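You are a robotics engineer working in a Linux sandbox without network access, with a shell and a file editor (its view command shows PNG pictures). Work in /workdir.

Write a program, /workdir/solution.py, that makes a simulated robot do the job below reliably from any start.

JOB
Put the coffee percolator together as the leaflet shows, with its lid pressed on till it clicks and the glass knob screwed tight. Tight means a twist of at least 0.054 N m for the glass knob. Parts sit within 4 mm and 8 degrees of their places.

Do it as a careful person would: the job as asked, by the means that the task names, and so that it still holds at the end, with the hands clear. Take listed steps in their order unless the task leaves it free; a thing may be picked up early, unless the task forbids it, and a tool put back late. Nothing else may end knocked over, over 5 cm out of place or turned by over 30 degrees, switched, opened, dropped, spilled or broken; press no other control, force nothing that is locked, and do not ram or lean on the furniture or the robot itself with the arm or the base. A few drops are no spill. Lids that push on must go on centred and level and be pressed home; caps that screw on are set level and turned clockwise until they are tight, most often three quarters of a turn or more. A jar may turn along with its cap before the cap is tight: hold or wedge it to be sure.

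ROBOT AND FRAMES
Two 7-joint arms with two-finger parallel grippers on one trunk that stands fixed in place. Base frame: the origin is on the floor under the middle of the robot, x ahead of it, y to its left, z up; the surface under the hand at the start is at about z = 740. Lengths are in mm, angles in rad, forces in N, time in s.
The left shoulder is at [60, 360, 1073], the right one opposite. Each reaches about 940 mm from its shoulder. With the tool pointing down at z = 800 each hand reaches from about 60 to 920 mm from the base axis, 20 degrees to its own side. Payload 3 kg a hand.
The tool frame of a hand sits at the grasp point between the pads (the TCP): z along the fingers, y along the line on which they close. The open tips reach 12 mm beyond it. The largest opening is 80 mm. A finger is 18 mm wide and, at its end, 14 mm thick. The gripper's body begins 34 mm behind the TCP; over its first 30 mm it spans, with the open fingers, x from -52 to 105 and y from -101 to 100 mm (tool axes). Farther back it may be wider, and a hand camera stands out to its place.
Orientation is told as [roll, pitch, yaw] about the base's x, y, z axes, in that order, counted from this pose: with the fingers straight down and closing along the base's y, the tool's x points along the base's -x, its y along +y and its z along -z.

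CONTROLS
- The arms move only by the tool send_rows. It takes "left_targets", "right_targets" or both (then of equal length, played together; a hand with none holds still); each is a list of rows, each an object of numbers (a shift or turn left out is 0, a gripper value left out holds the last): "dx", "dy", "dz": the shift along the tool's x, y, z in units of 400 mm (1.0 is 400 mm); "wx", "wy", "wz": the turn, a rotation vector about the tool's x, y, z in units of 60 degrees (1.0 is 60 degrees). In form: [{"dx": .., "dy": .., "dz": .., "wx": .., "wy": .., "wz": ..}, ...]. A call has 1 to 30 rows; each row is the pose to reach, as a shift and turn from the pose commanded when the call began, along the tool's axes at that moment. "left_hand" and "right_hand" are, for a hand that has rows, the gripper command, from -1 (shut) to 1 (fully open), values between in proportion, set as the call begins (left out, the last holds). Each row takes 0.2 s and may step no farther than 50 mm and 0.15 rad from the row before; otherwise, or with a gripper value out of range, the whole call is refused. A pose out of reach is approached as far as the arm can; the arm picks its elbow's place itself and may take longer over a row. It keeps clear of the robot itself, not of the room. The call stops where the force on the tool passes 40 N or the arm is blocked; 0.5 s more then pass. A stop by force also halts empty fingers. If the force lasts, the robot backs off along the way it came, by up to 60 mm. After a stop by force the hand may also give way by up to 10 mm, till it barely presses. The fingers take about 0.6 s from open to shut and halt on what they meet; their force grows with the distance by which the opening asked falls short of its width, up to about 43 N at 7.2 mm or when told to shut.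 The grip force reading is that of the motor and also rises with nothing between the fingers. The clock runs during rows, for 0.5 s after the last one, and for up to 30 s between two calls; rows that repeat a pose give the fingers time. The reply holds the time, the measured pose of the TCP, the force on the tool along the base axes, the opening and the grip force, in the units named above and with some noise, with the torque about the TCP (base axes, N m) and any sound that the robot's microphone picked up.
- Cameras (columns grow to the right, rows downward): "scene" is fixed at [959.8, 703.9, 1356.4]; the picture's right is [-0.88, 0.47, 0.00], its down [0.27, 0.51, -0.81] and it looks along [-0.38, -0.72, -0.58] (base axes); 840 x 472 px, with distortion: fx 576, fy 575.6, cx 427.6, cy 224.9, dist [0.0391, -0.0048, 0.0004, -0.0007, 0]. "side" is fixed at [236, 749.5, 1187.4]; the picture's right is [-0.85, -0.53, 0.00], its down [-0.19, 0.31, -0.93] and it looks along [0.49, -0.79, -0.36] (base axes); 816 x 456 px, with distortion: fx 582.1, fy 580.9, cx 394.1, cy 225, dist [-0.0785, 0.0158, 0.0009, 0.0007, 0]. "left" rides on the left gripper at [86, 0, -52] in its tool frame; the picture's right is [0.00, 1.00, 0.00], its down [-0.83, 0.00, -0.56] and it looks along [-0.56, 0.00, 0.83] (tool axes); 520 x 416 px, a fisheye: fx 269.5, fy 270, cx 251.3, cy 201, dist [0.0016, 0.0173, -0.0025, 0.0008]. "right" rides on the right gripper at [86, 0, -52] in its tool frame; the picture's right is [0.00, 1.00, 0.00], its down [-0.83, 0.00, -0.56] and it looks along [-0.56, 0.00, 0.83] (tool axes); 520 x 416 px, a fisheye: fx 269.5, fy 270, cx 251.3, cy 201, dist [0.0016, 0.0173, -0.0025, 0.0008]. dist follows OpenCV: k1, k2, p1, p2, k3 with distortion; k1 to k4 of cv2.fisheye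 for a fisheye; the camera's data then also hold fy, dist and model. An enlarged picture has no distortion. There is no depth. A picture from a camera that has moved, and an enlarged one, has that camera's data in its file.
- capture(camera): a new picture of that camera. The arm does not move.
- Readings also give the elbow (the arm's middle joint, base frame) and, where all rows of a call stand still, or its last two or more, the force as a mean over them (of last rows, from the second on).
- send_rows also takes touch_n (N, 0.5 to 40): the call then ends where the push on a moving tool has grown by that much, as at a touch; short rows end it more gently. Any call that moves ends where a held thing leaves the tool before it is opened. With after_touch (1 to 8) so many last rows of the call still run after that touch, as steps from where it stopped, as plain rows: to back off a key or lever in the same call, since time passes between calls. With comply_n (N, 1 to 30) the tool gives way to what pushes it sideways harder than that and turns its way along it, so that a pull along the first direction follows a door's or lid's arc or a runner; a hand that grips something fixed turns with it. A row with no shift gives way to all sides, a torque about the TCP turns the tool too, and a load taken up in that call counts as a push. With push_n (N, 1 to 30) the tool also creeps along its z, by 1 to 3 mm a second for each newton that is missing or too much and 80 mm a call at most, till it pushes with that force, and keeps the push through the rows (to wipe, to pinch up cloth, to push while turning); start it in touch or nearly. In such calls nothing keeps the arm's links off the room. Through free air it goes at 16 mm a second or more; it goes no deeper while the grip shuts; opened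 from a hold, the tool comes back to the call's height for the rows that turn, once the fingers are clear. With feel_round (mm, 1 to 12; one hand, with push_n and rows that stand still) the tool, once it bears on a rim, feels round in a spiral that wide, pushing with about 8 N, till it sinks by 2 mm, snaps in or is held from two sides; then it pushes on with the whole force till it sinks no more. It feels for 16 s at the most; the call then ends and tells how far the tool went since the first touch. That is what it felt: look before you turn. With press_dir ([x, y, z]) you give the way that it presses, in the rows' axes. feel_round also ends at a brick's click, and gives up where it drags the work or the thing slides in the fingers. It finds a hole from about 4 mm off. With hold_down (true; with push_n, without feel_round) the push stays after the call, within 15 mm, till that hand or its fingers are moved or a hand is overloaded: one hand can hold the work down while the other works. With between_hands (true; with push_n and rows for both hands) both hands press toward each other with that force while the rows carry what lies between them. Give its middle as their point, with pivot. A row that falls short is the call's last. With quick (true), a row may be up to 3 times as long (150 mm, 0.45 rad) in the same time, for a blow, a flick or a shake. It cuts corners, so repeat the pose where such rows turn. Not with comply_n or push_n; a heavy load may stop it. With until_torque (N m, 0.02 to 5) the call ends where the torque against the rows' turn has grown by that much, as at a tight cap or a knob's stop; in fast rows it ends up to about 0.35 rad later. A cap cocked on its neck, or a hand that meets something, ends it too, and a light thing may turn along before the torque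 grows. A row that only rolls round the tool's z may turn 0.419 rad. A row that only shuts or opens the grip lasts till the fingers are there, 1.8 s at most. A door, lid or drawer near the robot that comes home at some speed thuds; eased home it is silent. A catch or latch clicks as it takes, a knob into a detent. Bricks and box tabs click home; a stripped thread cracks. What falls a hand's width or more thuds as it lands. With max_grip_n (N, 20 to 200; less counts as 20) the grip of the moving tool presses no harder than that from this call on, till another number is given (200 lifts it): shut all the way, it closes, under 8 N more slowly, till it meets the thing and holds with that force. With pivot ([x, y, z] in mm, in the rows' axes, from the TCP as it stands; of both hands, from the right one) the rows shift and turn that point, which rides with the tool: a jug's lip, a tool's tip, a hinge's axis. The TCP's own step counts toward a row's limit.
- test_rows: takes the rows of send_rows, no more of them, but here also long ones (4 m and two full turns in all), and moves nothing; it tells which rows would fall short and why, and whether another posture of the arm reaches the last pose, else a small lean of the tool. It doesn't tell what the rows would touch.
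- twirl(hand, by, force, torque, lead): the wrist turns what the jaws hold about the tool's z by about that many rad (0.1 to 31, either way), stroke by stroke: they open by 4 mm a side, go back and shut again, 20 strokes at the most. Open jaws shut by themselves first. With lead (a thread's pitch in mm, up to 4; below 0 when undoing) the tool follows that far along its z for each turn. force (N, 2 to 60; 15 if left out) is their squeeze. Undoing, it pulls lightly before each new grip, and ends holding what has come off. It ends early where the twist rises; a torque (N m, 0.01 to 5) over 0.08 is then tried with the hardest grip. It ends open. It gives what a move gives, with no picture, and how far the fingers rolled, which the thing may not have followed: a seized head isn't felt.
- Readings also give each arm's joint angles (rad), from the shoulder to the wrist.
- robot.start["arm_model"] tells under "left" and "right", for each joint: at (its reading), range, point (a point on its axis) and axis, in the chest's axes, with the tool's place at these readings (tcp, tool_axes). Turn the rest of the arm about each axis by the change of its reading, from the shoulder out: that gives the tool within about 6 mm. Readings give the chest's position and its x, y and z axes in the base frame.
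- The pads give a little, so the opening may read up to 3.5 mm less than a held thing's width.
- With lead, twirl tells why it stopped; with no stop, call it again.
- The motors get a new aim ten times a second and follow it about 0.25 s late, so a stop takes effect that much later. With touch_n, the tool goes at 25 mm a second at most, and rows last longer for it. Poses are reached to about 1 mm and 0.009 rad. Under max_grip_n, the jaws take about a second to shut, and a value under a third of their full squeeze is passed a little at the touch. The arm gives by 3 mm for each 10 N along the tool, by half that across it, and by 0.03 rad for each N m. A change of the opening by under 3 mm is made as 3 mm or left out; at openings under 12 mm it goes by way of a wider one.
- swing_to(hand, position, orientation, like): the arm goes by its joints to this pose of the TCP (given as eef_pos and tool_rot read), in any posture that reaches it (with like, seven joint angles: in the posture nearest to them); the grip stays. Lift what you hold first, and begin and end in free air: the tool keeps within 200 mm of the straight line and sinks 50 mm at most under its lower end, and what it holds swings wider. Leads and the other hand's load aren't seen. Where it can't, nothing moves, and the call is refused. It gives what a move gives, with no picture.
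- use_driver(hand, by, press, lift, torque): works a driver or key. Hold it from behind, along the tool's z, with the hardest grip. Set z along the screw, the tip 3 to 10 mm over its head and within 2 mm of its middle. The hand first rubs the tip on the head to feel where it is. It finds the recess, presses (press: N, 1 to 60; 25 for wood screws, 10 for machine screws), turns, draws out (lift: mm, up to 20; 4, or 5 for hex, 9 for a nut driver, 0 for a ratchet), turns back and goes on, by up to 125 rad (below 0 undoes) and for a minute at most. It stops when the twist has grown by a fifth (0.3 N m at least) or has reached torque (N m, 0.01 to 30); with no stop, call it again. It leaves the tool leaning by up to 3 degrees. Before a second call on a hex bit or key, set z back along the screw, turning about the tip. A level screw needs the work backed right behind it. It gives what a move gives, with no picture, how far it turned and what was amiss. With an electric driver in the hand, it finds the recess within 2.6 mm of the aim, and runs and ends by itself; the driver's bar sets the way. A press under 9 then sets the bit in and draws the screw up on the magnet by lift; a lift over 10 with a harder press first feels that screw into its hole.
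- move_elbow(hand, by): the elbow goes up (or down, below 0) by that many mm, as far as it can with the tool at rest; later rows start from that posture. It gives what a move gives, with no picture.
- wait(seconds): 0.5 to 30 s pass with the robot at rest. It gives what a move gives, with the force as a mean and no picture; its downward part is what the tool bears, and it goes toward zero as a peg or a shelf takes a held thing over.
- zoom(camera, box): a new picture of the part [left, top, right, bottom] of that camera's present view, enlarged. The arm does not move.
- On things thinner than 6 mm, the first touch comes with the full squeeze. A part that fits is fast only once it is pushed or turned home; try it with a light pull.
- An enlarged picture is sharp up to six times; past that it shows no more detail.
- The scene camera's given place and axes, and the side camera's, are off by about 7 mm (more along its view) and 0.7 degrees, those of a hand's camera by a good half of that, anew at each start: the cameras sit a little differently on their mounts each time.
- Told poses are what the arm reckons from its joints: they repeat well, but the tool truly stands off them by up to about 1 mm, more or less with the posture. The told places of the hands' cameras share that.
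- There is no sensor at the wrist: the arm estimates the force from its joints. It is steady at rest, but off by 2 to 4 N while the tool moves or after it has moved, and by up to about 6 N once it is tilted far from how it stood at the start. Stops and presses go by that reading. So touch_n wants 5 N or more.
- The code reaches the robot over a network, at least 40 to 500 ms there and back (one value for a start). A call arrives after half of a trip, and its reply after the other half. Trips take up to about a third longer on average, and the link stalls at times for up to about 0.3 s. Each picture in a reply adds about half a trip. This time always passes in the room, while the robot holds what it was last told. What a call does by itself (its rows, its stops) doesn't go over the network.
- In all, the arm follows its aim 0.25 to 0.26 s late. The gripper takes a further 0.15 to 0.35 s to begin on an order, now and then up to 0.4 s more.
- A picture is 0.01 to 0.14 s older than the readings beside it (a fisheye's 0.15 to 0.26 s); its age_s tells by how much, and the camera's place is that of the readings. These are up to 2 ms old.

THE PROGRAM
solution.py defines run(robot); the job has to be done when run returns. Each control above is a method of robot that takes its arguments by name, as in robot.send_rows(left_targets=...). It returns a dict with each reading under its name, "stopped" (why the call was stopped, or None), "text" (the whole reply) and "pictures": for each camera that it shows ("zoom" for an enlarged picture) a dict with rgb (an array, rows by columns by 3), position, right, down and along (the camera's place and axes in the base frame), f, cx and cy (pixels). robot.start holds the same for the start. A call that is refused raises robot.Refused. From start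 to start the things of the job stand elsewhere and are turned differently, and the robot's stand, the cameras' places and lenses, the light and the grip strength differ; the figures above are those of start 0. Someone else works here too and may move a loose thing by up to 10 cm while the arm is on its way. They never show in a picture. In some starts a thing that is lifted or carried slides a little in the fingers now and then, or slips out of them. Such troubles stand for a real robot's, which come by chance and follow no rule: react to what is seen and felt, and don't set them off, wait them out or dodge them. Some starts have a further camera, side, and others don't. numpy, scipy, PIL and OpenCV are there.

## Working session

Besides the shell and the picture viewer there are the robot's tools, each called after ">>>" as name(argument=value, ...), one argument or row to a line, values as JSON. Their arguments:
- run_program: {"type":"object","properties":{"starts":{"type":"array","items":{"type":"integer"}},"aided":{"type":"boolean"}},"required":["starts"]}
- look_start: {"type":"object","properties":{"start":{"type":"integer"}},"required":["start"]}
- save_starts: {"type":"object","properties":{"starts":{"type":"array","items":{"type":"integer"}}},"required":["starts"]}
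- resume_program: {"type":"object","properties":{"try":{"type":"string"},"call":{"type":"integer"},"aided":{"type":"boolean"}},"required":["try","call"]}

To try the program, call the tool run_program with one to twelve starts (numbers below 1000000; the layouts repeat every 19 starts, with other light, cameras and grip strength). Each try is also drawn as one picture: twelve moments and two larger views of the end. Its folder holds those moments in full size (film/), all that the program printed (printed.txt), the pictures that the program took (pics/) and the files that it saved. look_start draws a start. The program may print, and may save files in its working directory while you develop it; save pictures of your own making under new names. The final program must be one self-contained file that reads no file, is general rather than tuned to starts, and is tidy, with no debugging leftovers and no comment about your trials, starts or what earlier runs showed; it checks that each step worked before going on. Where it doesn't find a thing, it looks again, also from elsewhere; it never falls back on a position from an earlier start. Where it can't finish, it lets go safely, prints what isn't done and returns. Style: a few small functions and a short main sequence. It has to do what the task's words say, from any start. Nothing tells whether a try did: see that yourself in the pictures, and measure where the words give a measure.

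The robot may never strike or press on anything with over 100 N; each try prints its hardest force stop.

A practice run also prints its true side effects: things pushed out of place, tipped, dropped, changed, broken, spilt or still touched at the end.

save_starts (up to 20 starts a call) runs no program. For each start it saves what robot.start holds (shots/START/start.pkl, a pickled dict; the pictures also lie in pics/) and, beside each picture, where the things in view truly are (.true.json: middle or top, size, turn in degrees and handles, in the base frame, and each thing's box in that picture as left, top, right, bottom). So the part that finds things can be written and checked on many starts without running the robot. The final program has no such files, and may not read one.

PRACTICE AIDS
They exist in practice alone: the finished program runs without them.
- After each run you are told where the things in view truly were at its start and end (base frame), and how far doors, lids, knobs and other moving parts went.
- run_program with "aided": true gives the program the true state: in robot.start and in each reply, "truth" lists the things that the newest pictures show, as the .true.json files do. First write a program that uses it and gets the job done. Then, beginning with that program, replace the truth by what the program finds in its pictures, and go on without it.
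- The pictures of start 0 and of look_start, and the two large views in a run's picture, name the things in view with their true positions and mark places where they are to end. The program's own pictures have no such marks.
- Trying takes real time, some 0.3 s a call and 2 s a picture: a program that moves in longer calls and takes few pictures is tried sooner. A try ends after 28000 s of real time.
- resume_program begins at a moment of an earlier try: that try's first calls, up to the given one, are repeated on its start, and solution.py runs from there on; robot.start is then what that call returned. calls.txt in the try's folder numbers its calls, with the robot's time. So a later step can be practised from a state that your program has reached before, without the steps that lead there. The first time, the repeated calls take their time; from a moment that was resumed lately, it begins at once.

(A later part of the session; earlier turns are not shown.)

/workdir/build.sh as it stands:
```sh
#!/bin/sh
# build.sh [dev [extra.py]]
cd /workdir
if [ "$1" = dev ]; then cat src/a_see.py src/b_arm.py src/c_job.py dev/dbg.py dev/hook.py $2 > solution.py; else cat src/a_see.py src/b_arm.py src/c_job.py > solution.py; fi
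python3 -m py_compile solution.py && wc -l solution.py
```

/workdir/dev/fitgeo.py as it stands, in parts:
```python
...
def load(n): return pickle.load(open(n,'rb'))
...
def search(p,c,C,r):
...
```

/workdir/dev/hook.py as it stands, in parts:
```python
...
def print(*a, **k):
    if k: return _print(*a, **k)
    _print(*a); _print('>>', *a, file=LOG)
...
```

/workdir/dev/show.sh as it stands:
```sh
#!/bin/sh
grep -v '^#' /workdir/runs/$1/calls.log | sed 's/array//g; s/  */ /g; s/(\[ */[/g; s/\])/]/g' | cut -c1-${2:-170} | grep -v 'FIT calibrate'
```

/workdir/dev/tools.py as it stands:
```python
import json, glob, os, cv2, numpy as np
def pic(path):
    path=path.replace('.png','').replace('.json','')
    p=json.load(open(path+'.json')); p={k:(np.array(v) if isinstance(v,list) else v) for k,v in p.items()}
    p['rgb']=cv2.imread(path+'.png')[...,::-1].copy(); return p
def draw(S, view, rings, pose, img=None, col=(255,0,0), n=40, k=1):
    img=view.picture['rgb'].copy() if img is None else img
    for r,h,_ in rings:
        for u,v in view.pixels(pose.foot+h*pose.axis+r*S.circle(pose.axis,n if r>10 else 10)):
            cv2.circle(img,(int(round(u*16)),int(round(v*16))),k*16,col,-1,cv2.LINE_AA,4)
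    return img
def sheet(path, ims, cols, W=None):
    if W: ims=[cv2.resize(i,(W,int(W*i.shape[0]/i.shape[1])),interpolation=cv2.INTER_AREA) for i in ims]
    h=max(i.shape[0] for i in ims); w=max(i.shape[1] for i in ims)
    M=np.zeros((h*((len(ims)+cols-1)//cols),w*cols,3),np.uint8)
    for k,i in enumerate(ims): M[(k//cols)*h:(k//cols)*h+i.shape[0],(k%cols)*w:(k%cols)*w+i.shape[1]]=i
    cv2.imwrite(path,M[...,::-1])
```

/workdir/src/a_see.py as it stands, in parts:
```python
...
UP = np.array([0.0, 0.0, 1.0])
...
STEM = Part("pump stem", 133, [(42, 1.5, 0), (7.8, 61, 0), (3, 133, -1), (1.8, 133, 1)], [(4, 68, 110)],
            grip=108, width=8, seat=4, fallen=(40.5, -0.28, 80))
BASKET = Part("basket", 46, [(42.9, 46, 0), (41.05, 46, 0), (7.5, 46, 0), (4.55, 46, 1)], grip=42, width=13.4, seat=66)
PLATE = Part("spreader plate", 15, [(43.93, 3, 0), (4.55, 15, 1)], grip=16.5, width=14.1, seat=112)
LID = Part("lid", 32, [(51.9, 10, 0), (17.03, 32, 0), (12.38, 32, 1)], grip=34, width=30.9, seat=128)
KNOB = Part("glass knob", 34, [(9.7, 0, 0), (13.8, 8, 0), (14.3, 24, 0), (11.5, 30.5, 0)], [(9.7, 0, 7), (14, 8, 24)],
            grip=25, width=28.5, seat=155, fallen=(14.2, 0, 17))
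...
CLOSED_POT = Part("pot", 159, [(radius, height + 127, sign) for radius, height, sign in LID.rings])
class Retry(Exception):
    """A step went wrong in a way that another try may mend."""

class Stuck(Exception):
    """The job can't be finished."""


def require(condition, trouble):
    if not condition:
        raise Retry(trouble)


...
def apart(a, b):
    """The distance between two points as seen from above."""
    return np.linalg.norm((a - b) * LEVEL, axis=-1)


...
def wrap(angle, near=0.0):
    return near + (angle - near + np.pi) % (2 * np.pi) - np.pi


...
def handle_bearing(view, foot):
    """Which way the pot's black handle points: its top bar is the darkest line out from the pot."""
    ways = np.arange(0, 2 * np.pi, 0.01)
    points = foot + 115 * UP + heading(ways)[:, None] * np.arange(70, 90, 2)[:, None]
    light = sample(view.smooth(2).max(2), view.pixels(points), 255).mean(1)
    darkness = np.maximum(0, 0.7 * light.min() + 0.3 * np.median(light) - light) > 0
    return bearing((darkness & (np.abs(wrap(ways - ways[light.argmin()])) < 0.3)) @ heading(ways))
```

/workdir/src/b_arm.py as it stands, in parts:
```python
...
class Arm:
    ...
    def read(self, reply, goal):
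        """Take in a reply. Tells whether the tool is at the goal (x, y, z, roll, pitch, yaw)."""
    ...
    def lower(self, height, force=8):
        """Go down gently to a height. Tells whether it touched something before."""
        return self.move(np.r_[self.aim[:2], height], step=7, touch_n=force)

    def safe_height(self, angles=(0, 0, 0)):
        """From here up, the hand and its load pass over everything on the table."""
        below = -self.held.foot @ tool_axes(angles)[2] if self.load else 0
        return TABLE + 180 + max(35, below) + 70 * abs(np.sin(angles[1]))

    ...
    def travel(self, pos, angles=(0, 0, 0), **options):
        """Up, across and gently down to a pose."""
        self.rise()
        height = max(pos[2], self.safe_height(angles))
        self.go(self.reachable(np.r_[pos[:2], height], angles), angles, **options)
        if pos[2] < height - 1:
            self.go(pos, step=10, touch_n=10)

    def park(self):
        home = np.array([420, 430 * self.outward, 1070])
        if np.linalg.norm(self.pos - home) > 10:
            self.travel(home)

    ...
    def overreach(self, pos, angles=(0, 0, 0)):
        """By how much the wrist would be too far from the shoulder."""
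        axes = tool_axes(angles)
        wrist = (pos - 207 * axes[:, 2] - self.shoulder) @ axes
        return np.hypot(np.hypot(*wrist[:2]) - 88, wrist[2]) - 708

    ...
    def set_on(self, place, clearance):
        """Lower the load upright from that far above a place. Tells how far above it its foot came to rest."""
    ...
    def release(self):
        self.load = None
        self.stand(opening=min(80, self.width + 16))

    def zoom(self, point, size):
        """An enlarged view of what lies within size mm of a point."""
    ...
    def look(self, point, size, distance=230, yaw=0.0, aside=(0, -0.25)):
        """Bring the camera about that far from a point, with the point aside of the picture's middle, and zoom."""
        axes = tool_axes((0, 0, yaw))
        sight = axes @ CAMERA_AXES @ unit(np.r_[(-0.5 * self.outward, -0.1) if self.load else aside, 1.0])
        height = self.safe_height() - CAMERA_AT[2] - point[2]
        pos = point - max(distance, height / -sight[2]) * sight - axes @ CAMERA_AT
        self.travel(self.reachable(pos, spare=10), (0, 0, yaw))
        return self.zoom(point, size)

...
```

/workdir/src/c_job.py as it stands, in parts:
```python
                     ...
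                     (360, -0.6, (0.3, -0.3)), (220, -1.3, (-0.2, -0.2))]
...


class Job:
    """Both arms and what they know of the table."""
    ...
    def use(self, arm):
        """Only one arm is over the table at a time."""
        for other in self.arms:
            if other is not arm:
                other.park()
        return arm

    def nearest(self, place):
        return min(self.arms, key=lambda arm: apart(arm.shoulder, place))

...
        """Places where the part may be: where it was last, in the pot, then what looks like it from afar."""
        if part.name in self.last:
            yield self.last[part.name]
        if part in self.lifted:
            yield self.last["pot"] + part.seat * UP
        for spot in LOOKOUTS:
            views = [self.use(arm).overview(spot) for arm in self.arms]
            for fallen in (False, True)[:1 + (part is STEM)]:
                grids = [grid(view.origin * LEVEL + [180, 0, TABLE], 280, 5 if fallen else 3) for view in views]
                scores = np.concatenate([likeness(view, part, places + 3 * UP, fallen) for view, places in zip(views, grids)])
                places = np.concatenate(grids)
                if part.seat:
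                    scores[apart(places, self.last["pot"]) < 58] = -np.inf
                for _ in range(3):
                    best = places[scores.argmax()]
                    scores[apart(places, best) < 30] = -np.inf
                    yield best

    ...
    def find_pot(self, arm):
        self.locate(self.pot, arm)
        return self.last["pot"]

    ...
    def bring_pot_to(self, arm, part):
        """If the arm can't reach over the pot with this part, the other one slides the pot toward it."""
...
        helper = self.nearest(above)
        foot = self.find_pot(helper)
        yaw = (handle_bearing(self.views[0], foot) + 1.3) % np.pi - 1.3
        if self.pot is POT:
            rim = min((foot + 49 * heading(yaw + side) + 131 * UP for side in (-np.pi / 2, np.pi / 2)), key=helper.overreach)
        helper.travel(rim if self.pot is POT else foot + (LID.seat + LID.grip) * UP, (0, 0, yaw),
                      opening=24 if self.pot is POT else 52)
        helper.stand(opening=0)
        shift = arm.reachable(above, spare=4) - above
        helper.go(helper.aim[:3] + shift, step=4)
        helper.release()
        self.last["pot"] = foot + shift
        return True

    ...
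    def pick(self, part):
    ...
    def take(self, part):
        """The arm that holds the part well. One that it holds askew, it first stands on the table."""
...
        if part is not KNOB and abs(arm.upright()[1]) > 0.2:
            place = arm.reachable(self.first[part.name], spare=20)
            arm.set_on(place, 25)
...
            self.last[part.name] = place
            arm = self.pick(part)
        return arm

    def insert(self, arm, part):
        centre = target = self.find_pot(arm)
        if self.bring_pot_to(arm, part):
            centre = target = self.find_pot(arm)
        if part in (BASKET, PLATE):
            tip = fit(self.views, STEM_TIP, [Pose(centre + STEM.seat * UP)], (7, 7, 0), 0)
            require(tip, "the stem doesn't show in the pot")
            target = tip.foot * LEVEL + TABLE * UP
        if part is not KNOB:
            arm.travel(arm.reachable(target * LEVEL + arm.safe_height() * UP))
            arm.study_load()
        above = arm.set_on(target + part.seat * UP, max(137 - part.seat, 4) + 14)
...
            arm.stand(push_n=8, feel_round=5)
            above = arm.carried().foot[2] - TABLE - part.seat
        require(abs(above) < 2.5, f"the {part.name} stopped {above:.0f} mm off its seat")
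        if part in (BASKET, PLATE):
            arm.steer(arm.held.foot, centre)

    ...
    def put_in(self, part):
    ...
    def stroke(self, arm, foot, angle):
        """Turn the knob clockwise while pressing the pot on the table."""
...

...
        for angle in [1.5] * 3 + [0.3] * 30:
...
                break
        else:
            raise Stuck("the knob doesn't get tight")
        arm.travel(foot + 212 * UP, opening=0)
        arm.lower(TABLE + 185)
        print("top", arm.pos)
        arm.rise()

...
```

View /workdir/runs/018_start64/film.png

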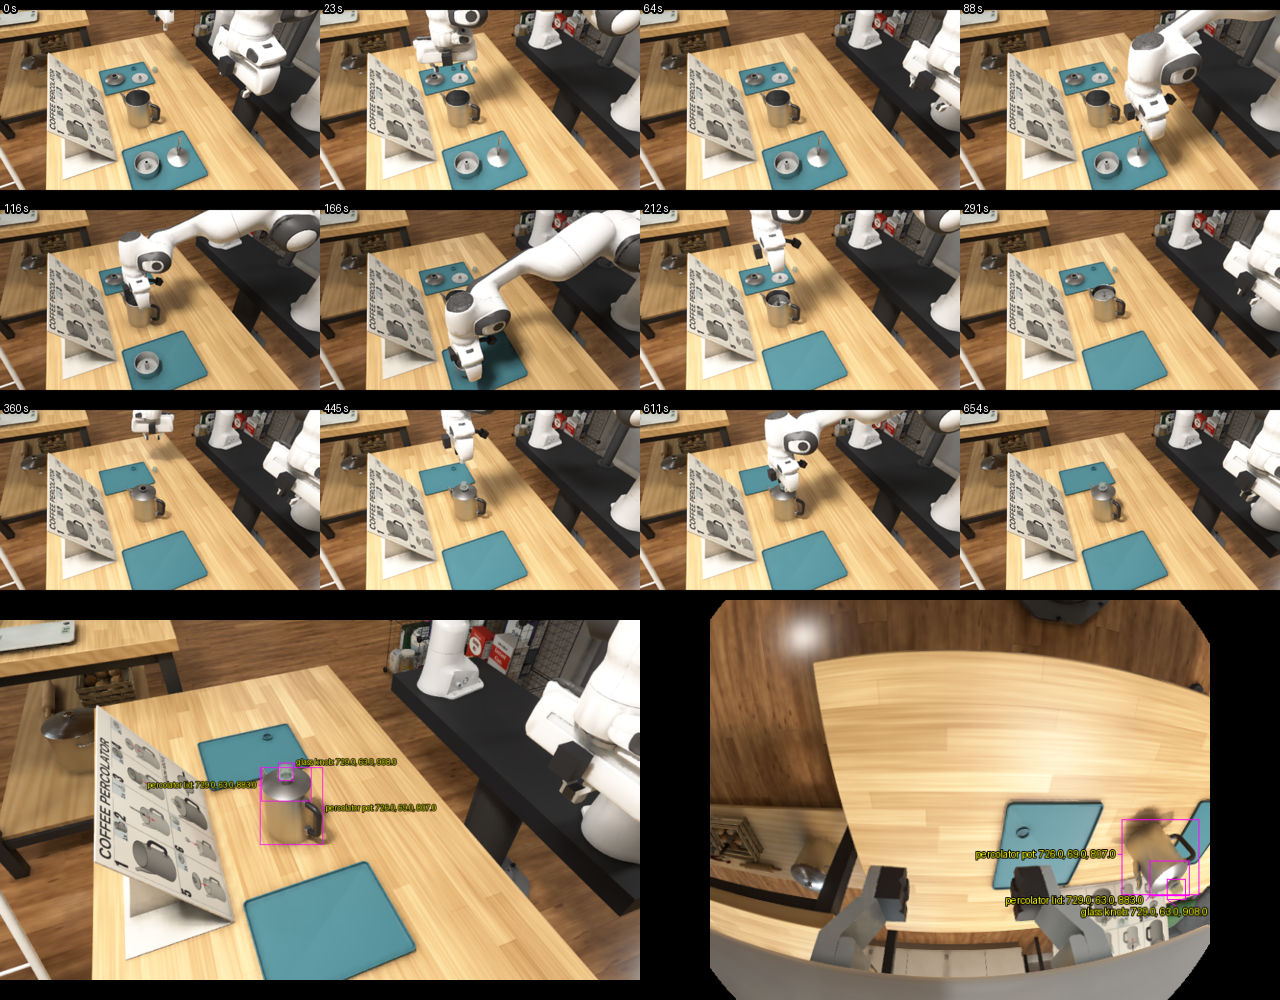

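```bash
cd /workdir; python3 - <<'E'
s=open('src/a_see.py').read()
s=s.replace('''class Stuck(Exception):
    """The job can't be finished."""


''','')
open('src/a_see.py','w').write(s)
s=open('src/c_job.py').read()
s=s.replace('''        above = self.last["pot"] + (max(part.seat, 137) + 14 + part.grip) * UP
        if arm.overreach(above) <= 0:
''','''        above = self.last["pot"] + (165 + max(part.grip, 35)) * UP
        if arm.overreach(above) <= 3:
''').replace('spare=4) - above','spare=2) - above')
s=s.replace('''        require(abs(above) < 2.5, f"the''','''        require(-2.5 < above < (16 if part is KNOB else 2.5), f"the''')
s=s.replace('''        if part in (LID, KNOB) and 2 < above < 12:''','''        if part in (LID, KNOB) and 2 < above < 16:''')
i=s.index('    def tighten(self):')
s=s[:i]+'''    def tighten(self, arm):
        """Screw the knob down till it drags the pressed pot round, which takes well over the twist asked for."""
        foot = self.find_pot(arm)
        handle = handle_bearing(self.views[0], foot)
        for angle in [1.5, 1.5, 1.5, 1.0] + [0.3] * 14:
            self.stroke(arm, foot, angle)
            foot, before = self.find_pot(arm), (foot, handle)
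            handle = handle_bearing(self.views[0], foot)
            if apart(foot, before[0]) < 8 and 0.18 < wrap(before[1] - handle) < angle + 0.12:
                return
        raise Retry("the knob doesn't get tight")

    def knob_height(self, arm):
        """Feel how far the top of the knob is above its place."""
        home = self.last["pot"] + (CLOSED_POT.height + 26 + FINGERTIP) * UP
        arm.travel(home + 20 * UP, opening=0)
        arm.lower(home[2] - 8)
        print("top", arm.pos[2] - home[2])
        return arm.pos[2] - home[2]

    def screw_on_knob(self):
        arm = self.nearest(self.last["pot"])
        if self.holder() or KNOB not in self.lifted or self.find_pot(arm) is None or self.knob_height(arm) < -5:
            self.put_in(KNOB)
        self.tighten(arm)
        if self.knob_height(arm) > 2.3:
            for _ in range(4):
                self.stroke(arm, self.find_pot(arm), -1.5)
            raise Retry("the knob jammed before it was down")

    def persist(self, step, *args):
        """Try a step till it works. Tells whether it did."""
        for _ in range(8):
            try:
                step(*args)
                return True
            except (Retry, self.robot.Refused) as trouble:
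                print("Trying again:", trouble)
                for arm in self.arms:
                    if not arm.load and arm.pos[2] < arm.safe_height() - 10:
                        arm.release()
        return False

    def clear_hands(self):
        for arm in self.arms:
            if arm.load:
                self.use(arm).set_on(self.first[arm.load.name], 25)
                arm.release()
        for arm in self.arms:
            arm.park()


def run(robot):
    job = Job(robot)
    steps = [(f"calibrate the {arm.side} camera", job.calibrate, arm) for arm in job.arms]
    steps += [(f"put in the {part.name}", job.put_in, part) for part in (STEM, BASKET, PLATE, LID)]
    steps += [("screw on the glass knob", job.screw_on_knob)]
    while steps and job.persist(*steps[0][1:]):
        print("Done:", steps.pop(0)[0])
    if steps:
        print("Not done:", "; ".join(step[0] for step in steps))
    job.persist(job.clear_hands)
'''
s=s.replace('''        arm = next((arm for arm in self.arms if arm.load), None) or self.pick(part)
''','''        arm = self.holder() or self.pick(part)
''')
s=s.replace('''    def candidates(self, part):''','''    def holder(self):
        return next((arm for arm in self.arms if arm.load), None)

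    def candidates(self, part):''')
s=s.replace('SCREWING_PUSH = 12','SCREWING_PUSH = 12\nFINGERTIP = 12.6')
open('src/c_job.py','w').write(s)
s=open('src/b_arm.py').read()
s=s.replace("(-0.5 * self.outward, -0.1)","(-0.6 * self.outward, -0.15)")
open('src/b_arm.py','w').write(s)
E
./build.sh dev
```

```text
794 solution.py
```

>>> run_program(
  starts=[57,58,59,60,61,62,65,66,67,68,69,70],
)

```text
start 57: the program ran to its end; ended at 551 s after 359 calls; force stops 0; side effects: none; picture: runs/019_start57/film.png
truly, at the start (base frame, mm): percolator pot middle [632.0, 116.0, 807.0], turned 159.0 degrees; pump stem middle [636.0, 326.0, 810.0], turned -91.0 degrees; coffee basket middle [760.0, 324.0, 767.0], turned -91.0 degrees; spreader plate middle [630.0, -162.0, 751.0], turned -95.0 degrees; percolator lid middle [756.0, -207.0, 760.0], turned -95.0 degrees; glass knob middle [630.0, -259.0, 761.0], turned -95.0 degrees; lid tray middle [695.0, -202.0, 745.0], turned -95.0 degrees; pump tray middle [698.0, 325.0, 745.0], turned -91.0 degrees
truly, at the end (base frame, mm): percolator pot middle [636.0, 117.0, 807.0], turned 137.0 degrees; pump stem middle [641.0, 112.0, 810.0], turned -114.0 degrees; coffee basket middle [640.0, 112.0, 829.0], turned -112.0 degrees; spreader plate middle [641.0, 112.0, 859.0], turned -114.0 degrees; percolator lid middle [641.0, 112.0, 883.0], turned -113.0 degrees; glass knob middle [641.0, 112.0, 908.0], turned -48.0 degrees; pump tray middle [698.0, 325.0, 745.0], turned -91.0 degrees
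Done: calibrate the left camera
Done: calibrate the right camera
Done: put in the pump stem
Done: put in the basket
Done: put in the spreader plate
Trying again: the lid is no longer where it was
Done: put in the lid
top -0.10000000000002274
Done: screw on the glass knob
real time 1252 cpu 27

start 58: the program ran to its end; ended at 680 s after 369 calls; force stops 0; side effects: none; picture: runs/019_start58/film.png
truly, at the start (base frame, mm): percolator pot middle [700.0, -47.0, 807.0], turned 160.0 degrees; pump stem middle [584.0, 206.0, 810.0], turned -88.0 degrees; coffee basket middle [708.0, 210.0, 767.0], turned -88.0 degrees; spreader plate middle [579.0, -286.0, 751.0], turned -88.0 degrees; percolator lid middle [710.0, -316.0, 760.0], turned -88.0 degrees; glass knob middle [622.0, -393.0, 761.0], turned 128.0 degrees; pump tray middle [646.0, 208.0, 745.0], turned -88.0 degrees; lid tray middle [648.0, -318.0, 745.0], turned -88.0 degrees
truly, at the end (base frame, mm): percolator pot middle [708.0, -43.0, 807.0], turned 139.0 degrees; pump stem middle [713.0, -47.0, 810.0], turned -108.0 degrees; coffee basket middle [713.0, -47.0, 829.0], turned -111.0 degrees; spreader plate middle [713.0, -48.0, 859.0], turned -109.0 degrees; percolator lid middle [713.0, -48.0, 883.0], turned -111.0 degrees; glass knob middle [713.0, -48.0, 908.0], turned 103.0 degrees; lid tray middle [648.0, -318.0, 745.0], turned -88.0 degrees
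Done: calibrate the left camera
Done: calibrate the right camera
Done: put in the pump stem
Done: put in the basket
Done: put in the spreader plate
Trying again: the lid slipped out of the fingers
Done: put in the lid
top 0.10000000000002274
Done: screw on the glass knob
real time 1552 cpu 27

start 59: the program ran to its end; ended at 616 s after 390 calls; force stops 0; side effects: none; picture: runs/019_start59/film.png
truly, at the start (base frame, mm): percolator pot middle [762.0, 28.0, 807.0], turned -178.0 degrees; pump stem middle [639.0, 329.0, 810.0], turned -81.0 degrees; coffee basket middle [761.0, 349.0, 767.0], turned -81.0 degrees; spreader plate middle [627.0, -240.0, 751.0], turned -90.0 degrees; percolator lid middle [757.0, -275.0, 760.0], turned -90.0 degrees; glass knob middle [500.0, -307.0, 757.0], turned 85.0 degrees; lid tray middle [695.0, -275.0, 745.0], turned -90.0 degrees; pump tray middle [700.0, 339.0, 745.0], turned -81.0 degrees
truly, at the end (base frame, mm): percolator pot middle [755.0, 18.0, 807.0], turned 160.0 degrees; pump stem middle [763.0, 15.0, 810.0], turned -98.0 degrees; coffee basket middle [762.0, 15.0, 829.0], turned -110.0 degrees; spreader plate middle [762.0, 15.0, 859.0], turned -112.0 degrees; percolator lid middle [762.0, 16.0, 883.0], turned -112.0 degrees; glass knob middle [762.0, 16.0, 908.0], turned 108.0 degrees; pump tray middle [700.0, 339.0, 745.0], turned -81.0 degrees
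Done: calibrate the left camera
Done: calibrate the right camera
Done: put in the pump stem
Trying again: the basket is no longer where it was
Done: put in the basket
Done: put in the spreader plate
Done: put in the lid
top -0.5
Done: screw on the glass knob
real time 1437 cpu 29

start 60: the program ran to its end; ended at 637 s after 419 calls; force stops 0; side effects: none; picture: runs/019_start60/film.png
truly, at the start (base frame, mm): percolator pot middle [630.0, 134.0, 807.0], turned -140.0 degrees; pump stem middle [636.0, 388.0, 810.0], turned -76.0 degrees; coffee basket middle [757.0, 419.0, 767.0], turned -76.0 degrees; spreader plate middle [621.0, -119.0, 751.0], turned -85.0 degrees; percolator lid middle [753.0, -141.0, 760.0], turned -85.0 degrees; glass knob middle [629.0, -294.0, 757.0], turned 31.0 degrees
truly, at the end (base frame, mm): percolator pot middle [646.0, 135.0, 807.0], turned 176.0 degrees; pump stem middle [653.0, 133.0, 810.0], turned -120.0 degrees; coffee basket middle [653.0, 133.0, 829.0], turned -128.0 degrees; spreader plate middle [653.0, 133.0, 859.0], turned -126.0 degrees; percolator lid middle [653.0, 135.0, 883.0], turned -129.0 degrees; glass knob middle [653.0, 135.0, 908.0], turned -30.0 degrees; pump tray middle [696.0, 403.0, 745.0], turned -76.0 degrees
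truly, parts that move: brown shipping carton back bottom flap turns from 90 (shut) to 0 (open) degrees: 0 at the start, 0 to 0 on the way, 0 at the end
Done: calibrate the left camera
Done: calibrate the right camera
Trying again: the pump stem is no longer where it was
Trying again: the pump stem is no longer where it was
Trying again: the pump stem stopped 3 mm off its seat
Done: put in the pump stem
Trying again: the basket stopped 57 mm off its seat
Done: put in the basket
Done: put in the spreader plate
Done: put in the lid
top -0.8000000000000682
Done: screw on the glass knob
real time 1480 cpu 34

start 61: the program ran to its end; ended at 531 s after 352 calls; force stops 0; side effects: none; picture: runs/019_start61/film.png
truly, at the start (base frame, mm): percolator pot middle [683.0, 116.0, 807.0], turned 107.0 degrees; pump stem middle [584.0, 399.0, 810.0], turned -98.0 degrees; coffee basket middle [707.0, 382.0, 767.0], turned -98.0 degrees; spreader plate middle [582.0, -113.0, 751.0], turned -91.0 degrees; percolator lid middle [711.0, -151.0, 760.0], turned -91.0 degrees; glass knob middle [536.0, -206.0, 761.0], turned -108.0 degrees; pump tray middle [645.0, 390.0, 745.0], turned -98.0 degrees; lid tray middle [649.0, -149.0, 745.0], turned -91.0 degrees
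truly, at the end (base frame, mm): percolator pot middle [692.0, 116.0, 807.0], turned 86.0 degrees; pump stem middle [691.0, 108.0, 810.0], turned -121.0 degrees; coffee basket middle [690.0, 109.0, 829.0], turned -117.0 degrees; spreader plate middle [691.0, 109.0, 859.0], turned -112.0 degrees; percolator lid middle [691.0, 109.0, 883.0], turned -113.0 degrees; glass knob middle [691.0, 109.0, 908.0], turned 148.0 degrees; pump tray middle [645.0, 390.0, 745.0], turned -98.0 degrees
Done: calibrate the left camera
Done: calibrate the right camera
Done: put in the pump stem
Done: put in the basket
Done: put in the spreader plate
Done: put in the lid
top -0.10000000000002274
Done: screw on the glass knob
real time 1268 cpu 26

start 62: the program ran to its end; ended at 539 s after 345 calls; force stops 0; side effects: none; picture: runs/019_start62/film.png
truly, at the start (base frame, mm): percolator pot middle [653.0, 19.0, 807.0], turned -3.0 degrees; pump stem middle [580.0, 338.0, 810.0], turned -95.0 degrees; coffee basket middle [704.0, 328.0, 767.0], turned -95.0 degrees; spreader plate middle [589.0, -174.0, 751.0], turned -89.0 degrees; percolator lid middle [719.0, -207.0, 760.0], turned -89.0 degrees; glass knob middle [417.0, -203.0, 757.0], turned 142.0 degrees; lid tray middle [658.0, -208.0, 745.0], turned -89.0 degrees; pump tray middle [642.0, 333.0, 745.0], turned -95.0 degrees
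truly, at the end (base frame, mm): percolator pot middle [654.0, 16.0, 807.0], turned -23.0 degrees; pump stem middle [648.0, 18.0, 810.0], turned -118.0 degrees; coffee basket middle [647.0, 19.0, 829.0], turned -113.0 degrees; spreader plate middle [648.0, 19.0, 859.0], turned -155.0 degrees; percolator lid middle [648.0, 19.0, 883.0], turned -110.0 degrees; glass knob middle [648.0, 19.0, 908.0], turned 167.0 degrees; pump tray middle [642.0, 333.0, 745.0], turned -95.0 degrees
Done: calibrate the left camera
Done: calibrate the right camera
Done: put in the pump stem
Done: put in the basket
Done: put in the spreader plate
Done: put in the lid
top 0.39999999999997726
Done: screw on the glass knob
real time 1248 cpu 27

start 65: the program ran to its end; ended at 588 s after 335 calls; force stops 0; side effects: none; picture: runs/019_start65/film.png
truly, at the start (base frame, mm): percolator pot middle [677.0, 5.0, 807.0], turned -6.0 degrees; pump stem middle [590.0, 285.0, 810.0], turned -72.0 degrees; coffee basket middle [708.0, 324.0, 767.0], turned -72.0 degrees; spreader plate middle [583.0, -285.0, 751.0], turned -94.0 degrees; percolator lid middle [710.0, -329.0, 760.0], turned -94.0 degrees; glass knob middle [603.0, -398.0, 761.0], turned -120.0 degrees; lid tray middle [648.0, -325.0, 745.0], turned -94.0 degrees; pump tray middle [649.0, 304.0, 745.0], turned -72.0 degrees
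truly, at the end (base frame, mm): percolator pot middle [687.0, -3.0, 807.0], turned -12.0 degrees; pump stem middle [679.0, -1.0, 810.0], turned -80.0 degrees; coffee basket middle [678.0, -2.0, 829.0], turned -77.0 degrees; spreader plate middle [678.0, -2.0, 859.0], turned -97.0 degrees; percolator lid middle [680.0, -2.0, 883.0], turned -96.0 degrees; glass knob middle [680.0, -2.0, 908.0], turned -150.0 degrees; lid tray middle [648.0, -325.0, 745.0], turned -94.0 degrees; pump tray middle [649.0, 304.0, 745.0], turned -72.0 degrees
Done: calibrate the left camera
Done: calibrate the right camera
Done: put in the pump stem
Done: put in the basket
Done: put in the spreader plate
Done: put in the lid
top 0.6000000000000227
Done: screw on the glass knob
real time 1333 cpu 27

start 66: the program ran to its end; ended at 608 s after 356 calls; force stops 0; side effects: none; picture: runs/019_start66/film.png
truly, at the start (base frame, mm): percolator pot middle [656.0, 42.0, 807.0], turned -14.0 degrees; pump stem middle [635.0, 296.0, 810.0], turned -94.0 degrees; coffee basket middle [758.0, 287.0, 767.0], turned -94.0 degrees; spreader plate middle [627.0, -240.0, 751.0], turned -90.0 degrees; percolator lid middle [757.0, -275.0, 760.0], turned -90.0 degrees; glass knob middle [537.0, -285.0, 757.0], turned 28.0 degrees; pump tray middle [697.0, 291.0, 745.0], turned -94.0 degrees; lid tray middle [695.0, -275.0, 745.0], turned -90.0 degrees; percolator leaflet middle [972.0, 80.0, 873.0], turned -92.0 degrees
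truly, at the end (base frame, mm): percolator pot middle [661.0, 37.0, 807.0], turned -36.0 degrees; pump stem middle [655.0, 41.0, 810.0], turned -118.0 degrees; coffee basket middle [655.0, 41.0, 829.0], turned -114.0 degrees; spreader plate middle [655.0, 41.0, 859.0], turned -112.0 degrees; percolator lid middle [655.0, 41.0, 883.0], turned -113.0 degrees; glass knob middle [655.0, 41.0, 908.0], turned 16.0 degrees
Done: calibrate the left camera
Done: calibrate the right camera
Done: put in the pump stem
Done: put in the basket
Done: put in the spreader plate
Done: put in the lid
top -0.20000000000004547
Done: screw on the glass knob
real time 1422 cpu 26

start 67: the program ran to its end; ended at 725 s after 438 calls; force stops 0; side effects: none; picture: runs/019_start67/film.png
truly, at the start (base frame, mm): percolator pot middle [677.0, 60.0, 807.0], turned 62.0 degrees; pump stem middle [586.0, 342.0, 810.0], turned -87.0 degrees; coffee basket middle [710.0, 349.0, 767.0], turned -87.0 degrees; spreader plate middle [582.0, -185.0, 751.0], turned -92.0 degrees; percolator lid middle [711.0, -224.0, 760.0], turned -92.0 degrees; glass knob middle [569.0, -298.0, 761.0], turned -62.0 degrees; pump tray middle [648.0, 346.0, 745.0], turned -87.0 degrees; lid tray middle [649.0, -222.0, 745.0], turned -92.0 degrees
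truly, at the end (base frame, mm): percolator pot middle [687.0, 56.0, 807.0], turned 40.0 degrees; pump stem middle [682.0, 50.0, 810.0], turned -104.0 degrees; coffee basket middle [682.0, 50.0, 829.0], turned -109.0 degrees; spreader plate middle [682.0, 50.0, 859.0], turned -113.0 degrees; percolator lid middle [681.0, 50.0, 883.0], turned -113.0 degrees; glass knob middle [681.0, 50.0, 908.0], turned -107.0 degrees; pump tray middle [648.0, 346.0, 745.0], turned -87.0 degrees; lid tray middle [649.0, -222.0, 745.0], turned -92.0 degrees
Done: calibrate the left camera
Done: calibrate the right camera
Trying again: the pump stem doesn't sit in its place
Trying again: the pump stem doesn't sit in its place
Done: put in the pump stem
Done: put in the basket
Done: put in the spreader plate
Trying again: the lid is no longer where it was
Done: put in the lid
top 0.2999999999999545
Done: screw on the glass knob
real time 1591 cpu 36

start 68: the program ran to its end; ended at 711 s after 363 calls; force stops 0; side effects: none; picture: runs/019_start68/film.png
truly, at the start (base frame, mm): percolator pot middle [754.0, 26.0, 807.0], turned -136.0 degrees; pump stem middle [683.0, 285.0, 810.0], turned -81.0 degrees; coffee basket middle [805.0, 304.0, 767.0], turned -81.0 degrees; spreader plate middle [677.0, -240.0, 751.0], turned -90.0 degrees; percolator lid middle [807.0, -275.0, 760.0], turned -90.0 degrees; glass knob middle [596.0, -331.0, 758.0], turned 82.0 degrees; pump tray middle [744.0, 294.0, 745.0], turned -81.0 degrees
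truly, at the end (base frame, mm): percolator pot middle [747.0, 23.0, 807.0], turned -158.0 degrees; pump stem middle [756.0, 25.0, 810.0], turned -99.0 degrees; coffee basket middle [756.0, 26.0, 829.0], turned -105.0 degrees; spreader plate middle [756.0, 26.0, 859.0], turned -112.0 degrees; percolator lid middle [754.0, 25.0, 883.0], turned -111.0 degrees; glass knob middle [754.0, 25.0, 908.0], turned 59.0 degrees
truly, parts that move: brown shipping carton back bottom flap turns from 90 (shut) to 0 (open) degrees: 0 at the start, 0 to 0 on the way, 0 at the end
Done: calibrate the left camera
Done: calibrate the right camera
Done: put in the pump stem
Done: put in the basket
Done: put in the spreader plate
Done: put in the lid
top -0.3000000000000682
Done: screw on the glass knob
real time 1564 cpu 27

start 69: the program ran to its end; ended at 604 s after 365 calls; force stops 0; side effects: none; picture: runs/019_start69/film.png
truly, at the start (base frame, mm): percolator pot middle [671.0, 142.0, 807.0], turned -147.0 degrees; pump stem middle [583.0, 440.0, 810.0], turned -91.0 degrees; coffee basket middle [707.0, 437.0, 767.0], turned -91.0 degrees; spreader plate middle [586.0, -102.0, 751.0], turned -92.0 degrees; percolator lid middle [715.0, -140.0, 760.0], turned -92.0 degrees; glass knob middle [616.0, -184.0, 761.0], turned 136.0 degrees; lid tray middle [653.0, -138.0, 745.0], turned -92.0 degrees; pump tray middle [645.0, 439.0, 745.0], turned -91.0 degrees
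truly, at the end (base frame, mm): percolator pot middle [670.0, 140.0, 807.0], turned -171.0 degrees; pump stem middle [676.0, 139.0, 810.0], turned -116.0 degrees; coffee basket middle [676.0, 140.0, 829.0], turned -115.0 degrees; spreader plate middle [676.0, 140.0, 859.0], turned -116.0 degrees; percolator lid middle [677.0, 141.0, 883.0], turned -116.0 degrees; glass knob middle [677.0, 141.0, 908.0], turned 132.0 degrees; pump tray middle [645.0, 439.0, 745.0], turned -91.0 degrees
Done: calibrate the left camera
Done: calibrate the right camera
Done: put in the pump stem
Done: put in the basket
Done: put in the spreader plate
Done: put in the lid
top 0.0
Done: screw on the glass knob
real time 1384 cpu 27

start 70: the program ran to its end; ended at 533 s after 346 calls; force stops 0; side effects: none; picture: runs/019_start70/film.png
truly, at the start (base frame, mm): percolator pot middle [602.0, 58.0, 807.0], turned 3.0 degrees; pump stem middle [584.0, 337.0, 810.0], turned -106.0 degrees; coffee basket middle [703.0, 302.0, 767.0], turned -106.0 degrees; spreader plate middle [582.0, -187.0, 751.0], turned -86.0 degrees; percolator lid middle [714.0, -213.0, 760.0], turned -86.0 degrees; glass knob middle [537.0, -287.0, 761.0], turned -14.0 degrees; lid tray middle [652.0, -218.0, 745.0], turned -86.0 degrees; pump tray middle [644.0, 320.0, 745.0], turned -106.0 degrees
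truly, at the end (base frame, mm): percolator pot middle [605.0, 51.0, 807.0], turned -20.0 degrees; pump stem middle [598.0, 53.0, 810.0], turned -128.0 degrees; coffee basket middle [598.0, 52.0, 829.0], turned -129.0 degrees; spreader plate middle [598.0, 52.0, 859.0], turned -110.0 degrees; percolator lid middle [598.0, 53.0, 883.0], turned -113.0 degrees; glass knob middle [598.0, 53.0, 908.0], turned -3.0 degrees; pump tray middle [644.0, 320.0, 745.0], turned -106.0 degrees
truly, parts that move: brown shipping carton back wall turns from 90 (shut) to 0 (open) degrees: 178 at the start, 178 to 178 on the way, 178 at the end; brown shipping carton back bottom flap turns from 90 (shut) to 0 (open) degrees: 0 at the start, 0 to 0 on the way, 0 at the end
Done: calibrate the left camera
Done: calibrate the right camera
Done: put in the pump stem
Done: put in the basket
Done: put in the spreader plate
Done: put in the lid
top -0.3000000000000682
Done: screw on the glass knob
real time 1224 cpu 26
```

```bash
cd /workdir; for s in 57 58 59 60 61 62 65 66 67 68 69 70; do echo -n "$s: "; grep HANDLE runs/019_start$s/calls.log | awk '{printf "%s ", $2}'; echo; done; dev/show.sh 019_start65 | tail -32; dev/show.sh 019_start60 | head -42
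```

```text
57: 164.2 164.2 164.2 164.2 164.2 164.2 164.2 158.3 142.6 
58: 161.9 162.4 162.4 162.4 162.1 161.9 161.0 157.3 142.1 
59: -178.4 -177.5 -178.9 178.8 177.9 177.0 177.3 177.3 177.0 162.3 
60: -154.2 -155.7 -156.6 -158.4 -160.0 -160.5 -158.3 -160.9 -170.1 179.3 
61: 110.8 110.5 110.9 110.5 110.2 110.6 110.9 104.5 88.0 
62: -2.3 -2.3 -2.8 -2.8 -2.8 -2.8 -2.8 -6.5 -23.7 
65: 16.9 16.0 14.6 11.7 9.7 7.7 5.7 -11.1 
66: -14.2 -14.2 -14.2 -15.7 -15.9 -15.9 -17.4 -21.4 -36.6 
67: 64.5 64.1 63.5 63.5 62.8 61.8 61.5 60.5 42.6 
68: -142.5 -143.1 -142.8 -142.8 -143.1 -143.4 -143.7 -143.4 -147.4 -162.0 
69: -151.7 -149.4 -150.6 -150.3 -150.6 -150.6 -150.6 -150.9 -157.7 -171.8 
70: 2.7 2.4 1.8 1.6 1.6 1.6 1.0 -3.4 -20.2 
 FIT insert tip of the stem [0.94] ([671. , 4.8, 744. ], [-0., -0., 100.]) [[0.6, 0.8]] 
 FIT study_load spreader plate [0.6, 0.39, 0.33, 0.14] ([671.6, 5. , 937.8], [-12.8, -1.1, 99.2]) [[0.5, 0.6]] 
 FIT recognise pot [0.93] ([669.4, 5.3, 740.2], [0.3, 0.1, 100. ]) [[0.9, 0.9]] 
 FIT check spreader plate [0.92] ([669.2, 4.8, 852. ], [-0., -0., 100.]) [[0.4, 0.7]] 
>> Done: put in the spreader plate
 FIT recognise lid [0.81] ([710.4, -328.9, 744.4], [0.2, 0.4, 100. ]) [[1.0, 0.6, 0.9]] 
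 FIT pick lid [0.9] ([710.6, -328.7, 744.9], [0.2, 0.3, 100. ]) [[1.0, 0.9, 0.8]] 
 FIT recognise pot [0.74] ([670.4, 6.3, 739.7], [-0.3, -0.4, 100. ]) [[0.8, 0.7]] 
 FIT study_load lid [0.63, 0.37, 0.32, 0.25] ([670.4, 5.7, 919.9], [1.5, 0.8, 100. ]) [[0.7, 0.3, 0.7]] 
>> Done: put in the lid
 FIT recognise glass knob [0.32, 0.19] ([604.2, -398.7, 745.5], [-1.5, 2.7, 100. ]) [0.17, 0.23] 
 FIT pick glass knob [0.32] ([603.5, -398.2, 745.9], [-1.2, 0.9, 100. ]) [0.19] 
 FIT recognise pot [0.93] ([669.2, 5.5, 740.2], [0.4, 0.1, 100. ]) [[0.9, 0.9, 0.8]] 
 FIT recognise pot [0.82] ([666.9, 2.5, 740.2], [0. , 0.1, 100. ]) [[0.9, 0.8, 1.0]] 
 HANDLE 16.9 
 FIT recognise pot [0.82] ([669.1, 1.5, 740.4], [-0.1, 0.4, 100. ]) [[0.9, 0.8, 1.0]] 
 HANDLE 16.0 
 FIT recognise pot [0.82] ([670.7, 1.4, 740.2], [-0.1, 0.2, 100. ]) [[0.9, 0.8, 1.0]] 
 HANDLE 14.6 
 FIT recognise pot [0.83] ([672.9, 1.3, 740.2], [0.3, 0.1, 100. ]) [[1.0, 0.8, 1.0]] 
 HANDLE 11.7 
 FIT recognise pot [0.83] ([674.4, 0.8, 740.1], [0.4, 0.2, 100. ]) [[0.9, 0.7, 1.0]] 
 HANDLE 9.7 
 FIT recognise pot [0.85] ([676.8, 0.4, 739.9], [0.2, 0.1, 100. ]) [[0.9, 0.8, 1.0]] 
 HANDLE 7.7 
 FIT recognise pot [0.83] ([678.2, -0.1, 740. ], [0.2, 0.2, 100. ]) [[0.9, 0.8, 1.0]] 
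 HANDLE 5.7 
 FIT recognise pot [0.84] ([680. , -3.3, 740.4], [0.2, 0.2, 100. ]) [[0.9, 0.8, 1.0]] 
 HANDLE -11.1 
>> top 0.6000000000000227
>> Done: screw on the glass knob
>> real time 1333 cpu 27
 FIT recognise pot [0.92] ([638.6, 142. , 738.2], [0.3, -0.4, 100. ]) [[0.9, 0.9]] 
 MOUNT left [-3.13 -1.37 -3. -0.18 -0.22 -0.55]
>> Done: calibrate the left camera
 FIT recognise pot [0.93] ([635.2, 134.5, 746.9], [0.1, -0.3, 100. ]) [[1.0, 1.0]] 
 MOUNT right [ 5.49 -3.07 6.43 -0.23 -0.78 0.43]
>> Done: calibrate the right camera
 FIT recognise pump stem [0.78, 0.35] ([637.2, 386.8, 745.1], [-0.4, 0.1, 100. ]) [[0.9, 0.5, 1.0, 1.0], [0.7, 0.8, 1.0, 1.0]] 
 FIT pick pump stem [0.03] ('None', [637., 387., 745.]) 
>> Trying again: the pump stem is no longer where it was
 FIT recognise pump stem [0.43, 0.33] ([639.1, 356.7, 746.2], [3.1, 5.5, 99.8]) [[0.8, 0.2, 0.0, 0.0], [0.7, 0.2, 0.0, 0.0]] 
 FIT pick pump stem [0.34] ('None', [639., 357., 746.]) 
>> Trying again: the pump stem is no longer where it was
 FIT recognise pump stem [0.78, 0.34] ([639.2, 356.7, 744.8], [-0.3, 0.1, 100. ]) [[0.9, 0.5, 0.9, 1.0], [0.7, 0.8, 1.0, 1.0]] 
 FIT pick pump stem [0.78] ([638.9, 356.8, 745.3], [-0.9, 0.2, 100. ]) [[0.9, 0.4, 0.9, 1.0]] 
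 FIT recognise pot [0.9] ([637.6, 136.2, 739.6], [-0.3, 0.5, 100. ]) [[0.9, 0.7]] 
 FIT study_load pump stem [0.63, 0.36, 0.31, 0.36] ([638.2, 135.3, 920.9], [-2.9, 0.4, 100. ]) [[0.8, 0.5, 0.0, 1.0]] 
>> Trying again: the pump stem stopped 3 mm off its seat
 FIT recognise pot [0.88] ([637.6, 135.6, 739.3], [-0.3, 0.8, 100. ]) [[0.9, 0.7]] 
 FIT study_load pump stem [0.63, 0.38, 0.39, 0.28] ([639. , 135.7, 918.3], [-1.8, 0.5, 100. ]) [[0.8, 0.6, 0.0, 1.0]] 
 FIT recognise pot [0.92] ([636.4, 137.8, 739.9], [-0.1, -0.1, 100. ]) [[0.9, 0.9]] 
 FIT check tip of the stem [0.97] ([638.3, 136. , 744. ], [-0., -0., 100.]) [[1.0, 1.0]] 
>> Done: put in the pump stem
 FIT recognise basket [0.83] ([756.9, 417.6, 744.3], [-0. , 0.5, 100. ]) [[1.0, 0.9, 0.5, 1.0]] 
 FIT pick basket [0.88] ([756.2, 417.5, 744.2], [0.9, 0.5, 100. ]) [[0.8, 0.9, 1.0, 1.0]] 
 FIT recognise pot [0.9] ([637.4, 136.2, 739.4], [-0.3, 0.5, 100. ]) [[0.9, 0.7]] 
 FIT insert tip of the stem [0.94] ([638.5, 135.4, 744. ], [-0., 0., 100.]) [[0.8, 1.0]] 
 FIT study_load basket [0.78, 0.48, 0.24, 0.24] ([638.6, 135.3, 919.8], [1.1, 0.2, 100. ]) [[0.7, 0.8, 0.9, 1.0]] 
>> Trying again: the basket stopped 57 mm off its seat
 FIT recognise pot [0.88] ([643.4, 135.9, 739.3], [-0.3, 0.7, 100. ]) [[0.9, 0.7]] 
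 FIT insert tip of the stem [0.94] ([644.2, 135.1, 744. ], [-0., 0., 100.]) [[0.9, 1.0]] 
 FIT study_load basket [0.74, 0.26, 0.22, 0.21] ([649.3, 135.3, 921.8], [-14.4, -0.1, 99. ]) [[0.6, 0.8, 0.9, 1.0]] 
 FIT recognise pot [0.9] ([642.4, 136.8, 740.2], [0.2, 0.3, 100. ]) [[1.0, 0.9]] 
 FIT check basket [0.75] ([642.9, 135.1, 806. ], [-0., -0., 100.]) [[0.9, 0.8, 0.5, 0.7]] 
>> Done: put in the basket
 FIT recognise spreader plate [0.99] ([621.7, -118.8, 744.2], [-0.1, 0. , 100. ]) [[1.0, 1.0]] 
 FIT pick spreader plate [0.98] ([621.6, -118.4, 743.9], [0. , 0.1, 100. ]) [[1.0, 1.0]] 
 FIT recognise pot [0.89] ([643.3, 137.9, 739.4], [-0.2, 0.1, 100. ]) [[0.9, 0.9]] 
 FIT insert tip of the stem [0.96] ([643.8, 135.9, 744. ], [-0., -0., 100.]) [[1.0, 1.0]] 
 FIT study_load spreader plate [0.76, 0.43, 0.3, 0.16] ([643.1, 136.8, 938.2], [-0. , 0.2, 100. ]) [[0.8, 1.0]] 
 FIT recognise pot [0.86] ([643.4, 137.9, 739.7], [-0.2, -0. , 100. ]) [[0.9, 1.0]] 
 FIT check spreader plate [0.9] ([643.4, 137.3, 852. ], [-0., 0., 100.]) [[1.0, 0.7]] 
>> Done: put in the spreader plate
```

```bash
cd /workdir; cat > dev/t_h2.py <<'E'
import sys,re,glob; sys.path.insert(0,'dev'); sys.path.insert(0,'src')
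import numpy as np, pickle
from tools import *
def handle_shots(run):
    """(picture path, mount, foot, measured) for each HANDLE line"""
    out=[]; M={}; foot=None; z=None
    calls=[l for l in open(f'runs/{run}/calls.log')]
    zs=sorted(glob.glob(f'runs/{run}/pics/*zoom.png')); k=-1
    for l in calls:
        if ' zoom ' in l and l[0]=='#': k+=1; side='left' if 'left' in l else 'right'
        if 'MOUNT' in l: M[l.split()[1]]=np.array(l.split('[')[1].split(']')[0].split(),float)
        if 'FIT recognise pot' in l and 'None' not in l: foot=np.array(re.search(r'array\(\[(.*?)\]',l)[1].split(','),float); foot[2]=740
        if 'HANDLE' in l: out.append((zs[k],M[side],foot,float(l.split()[1])))
    return out
if __name__=='__main__':
    ims=[]
    for s,ks in ((65,(0,3,6,7)),(60,(0,6,7,9)),(68,(0,9)),(57,(0,8))):
        H=handle_shots(f'019_start{s}')
        ims+=[pic(H[k][0])['rgb'] for k in ks]
    sheet('dev/a.png',ims,4,380)
E
python3 dev/t_h2.py
```

```text
(no output)
```

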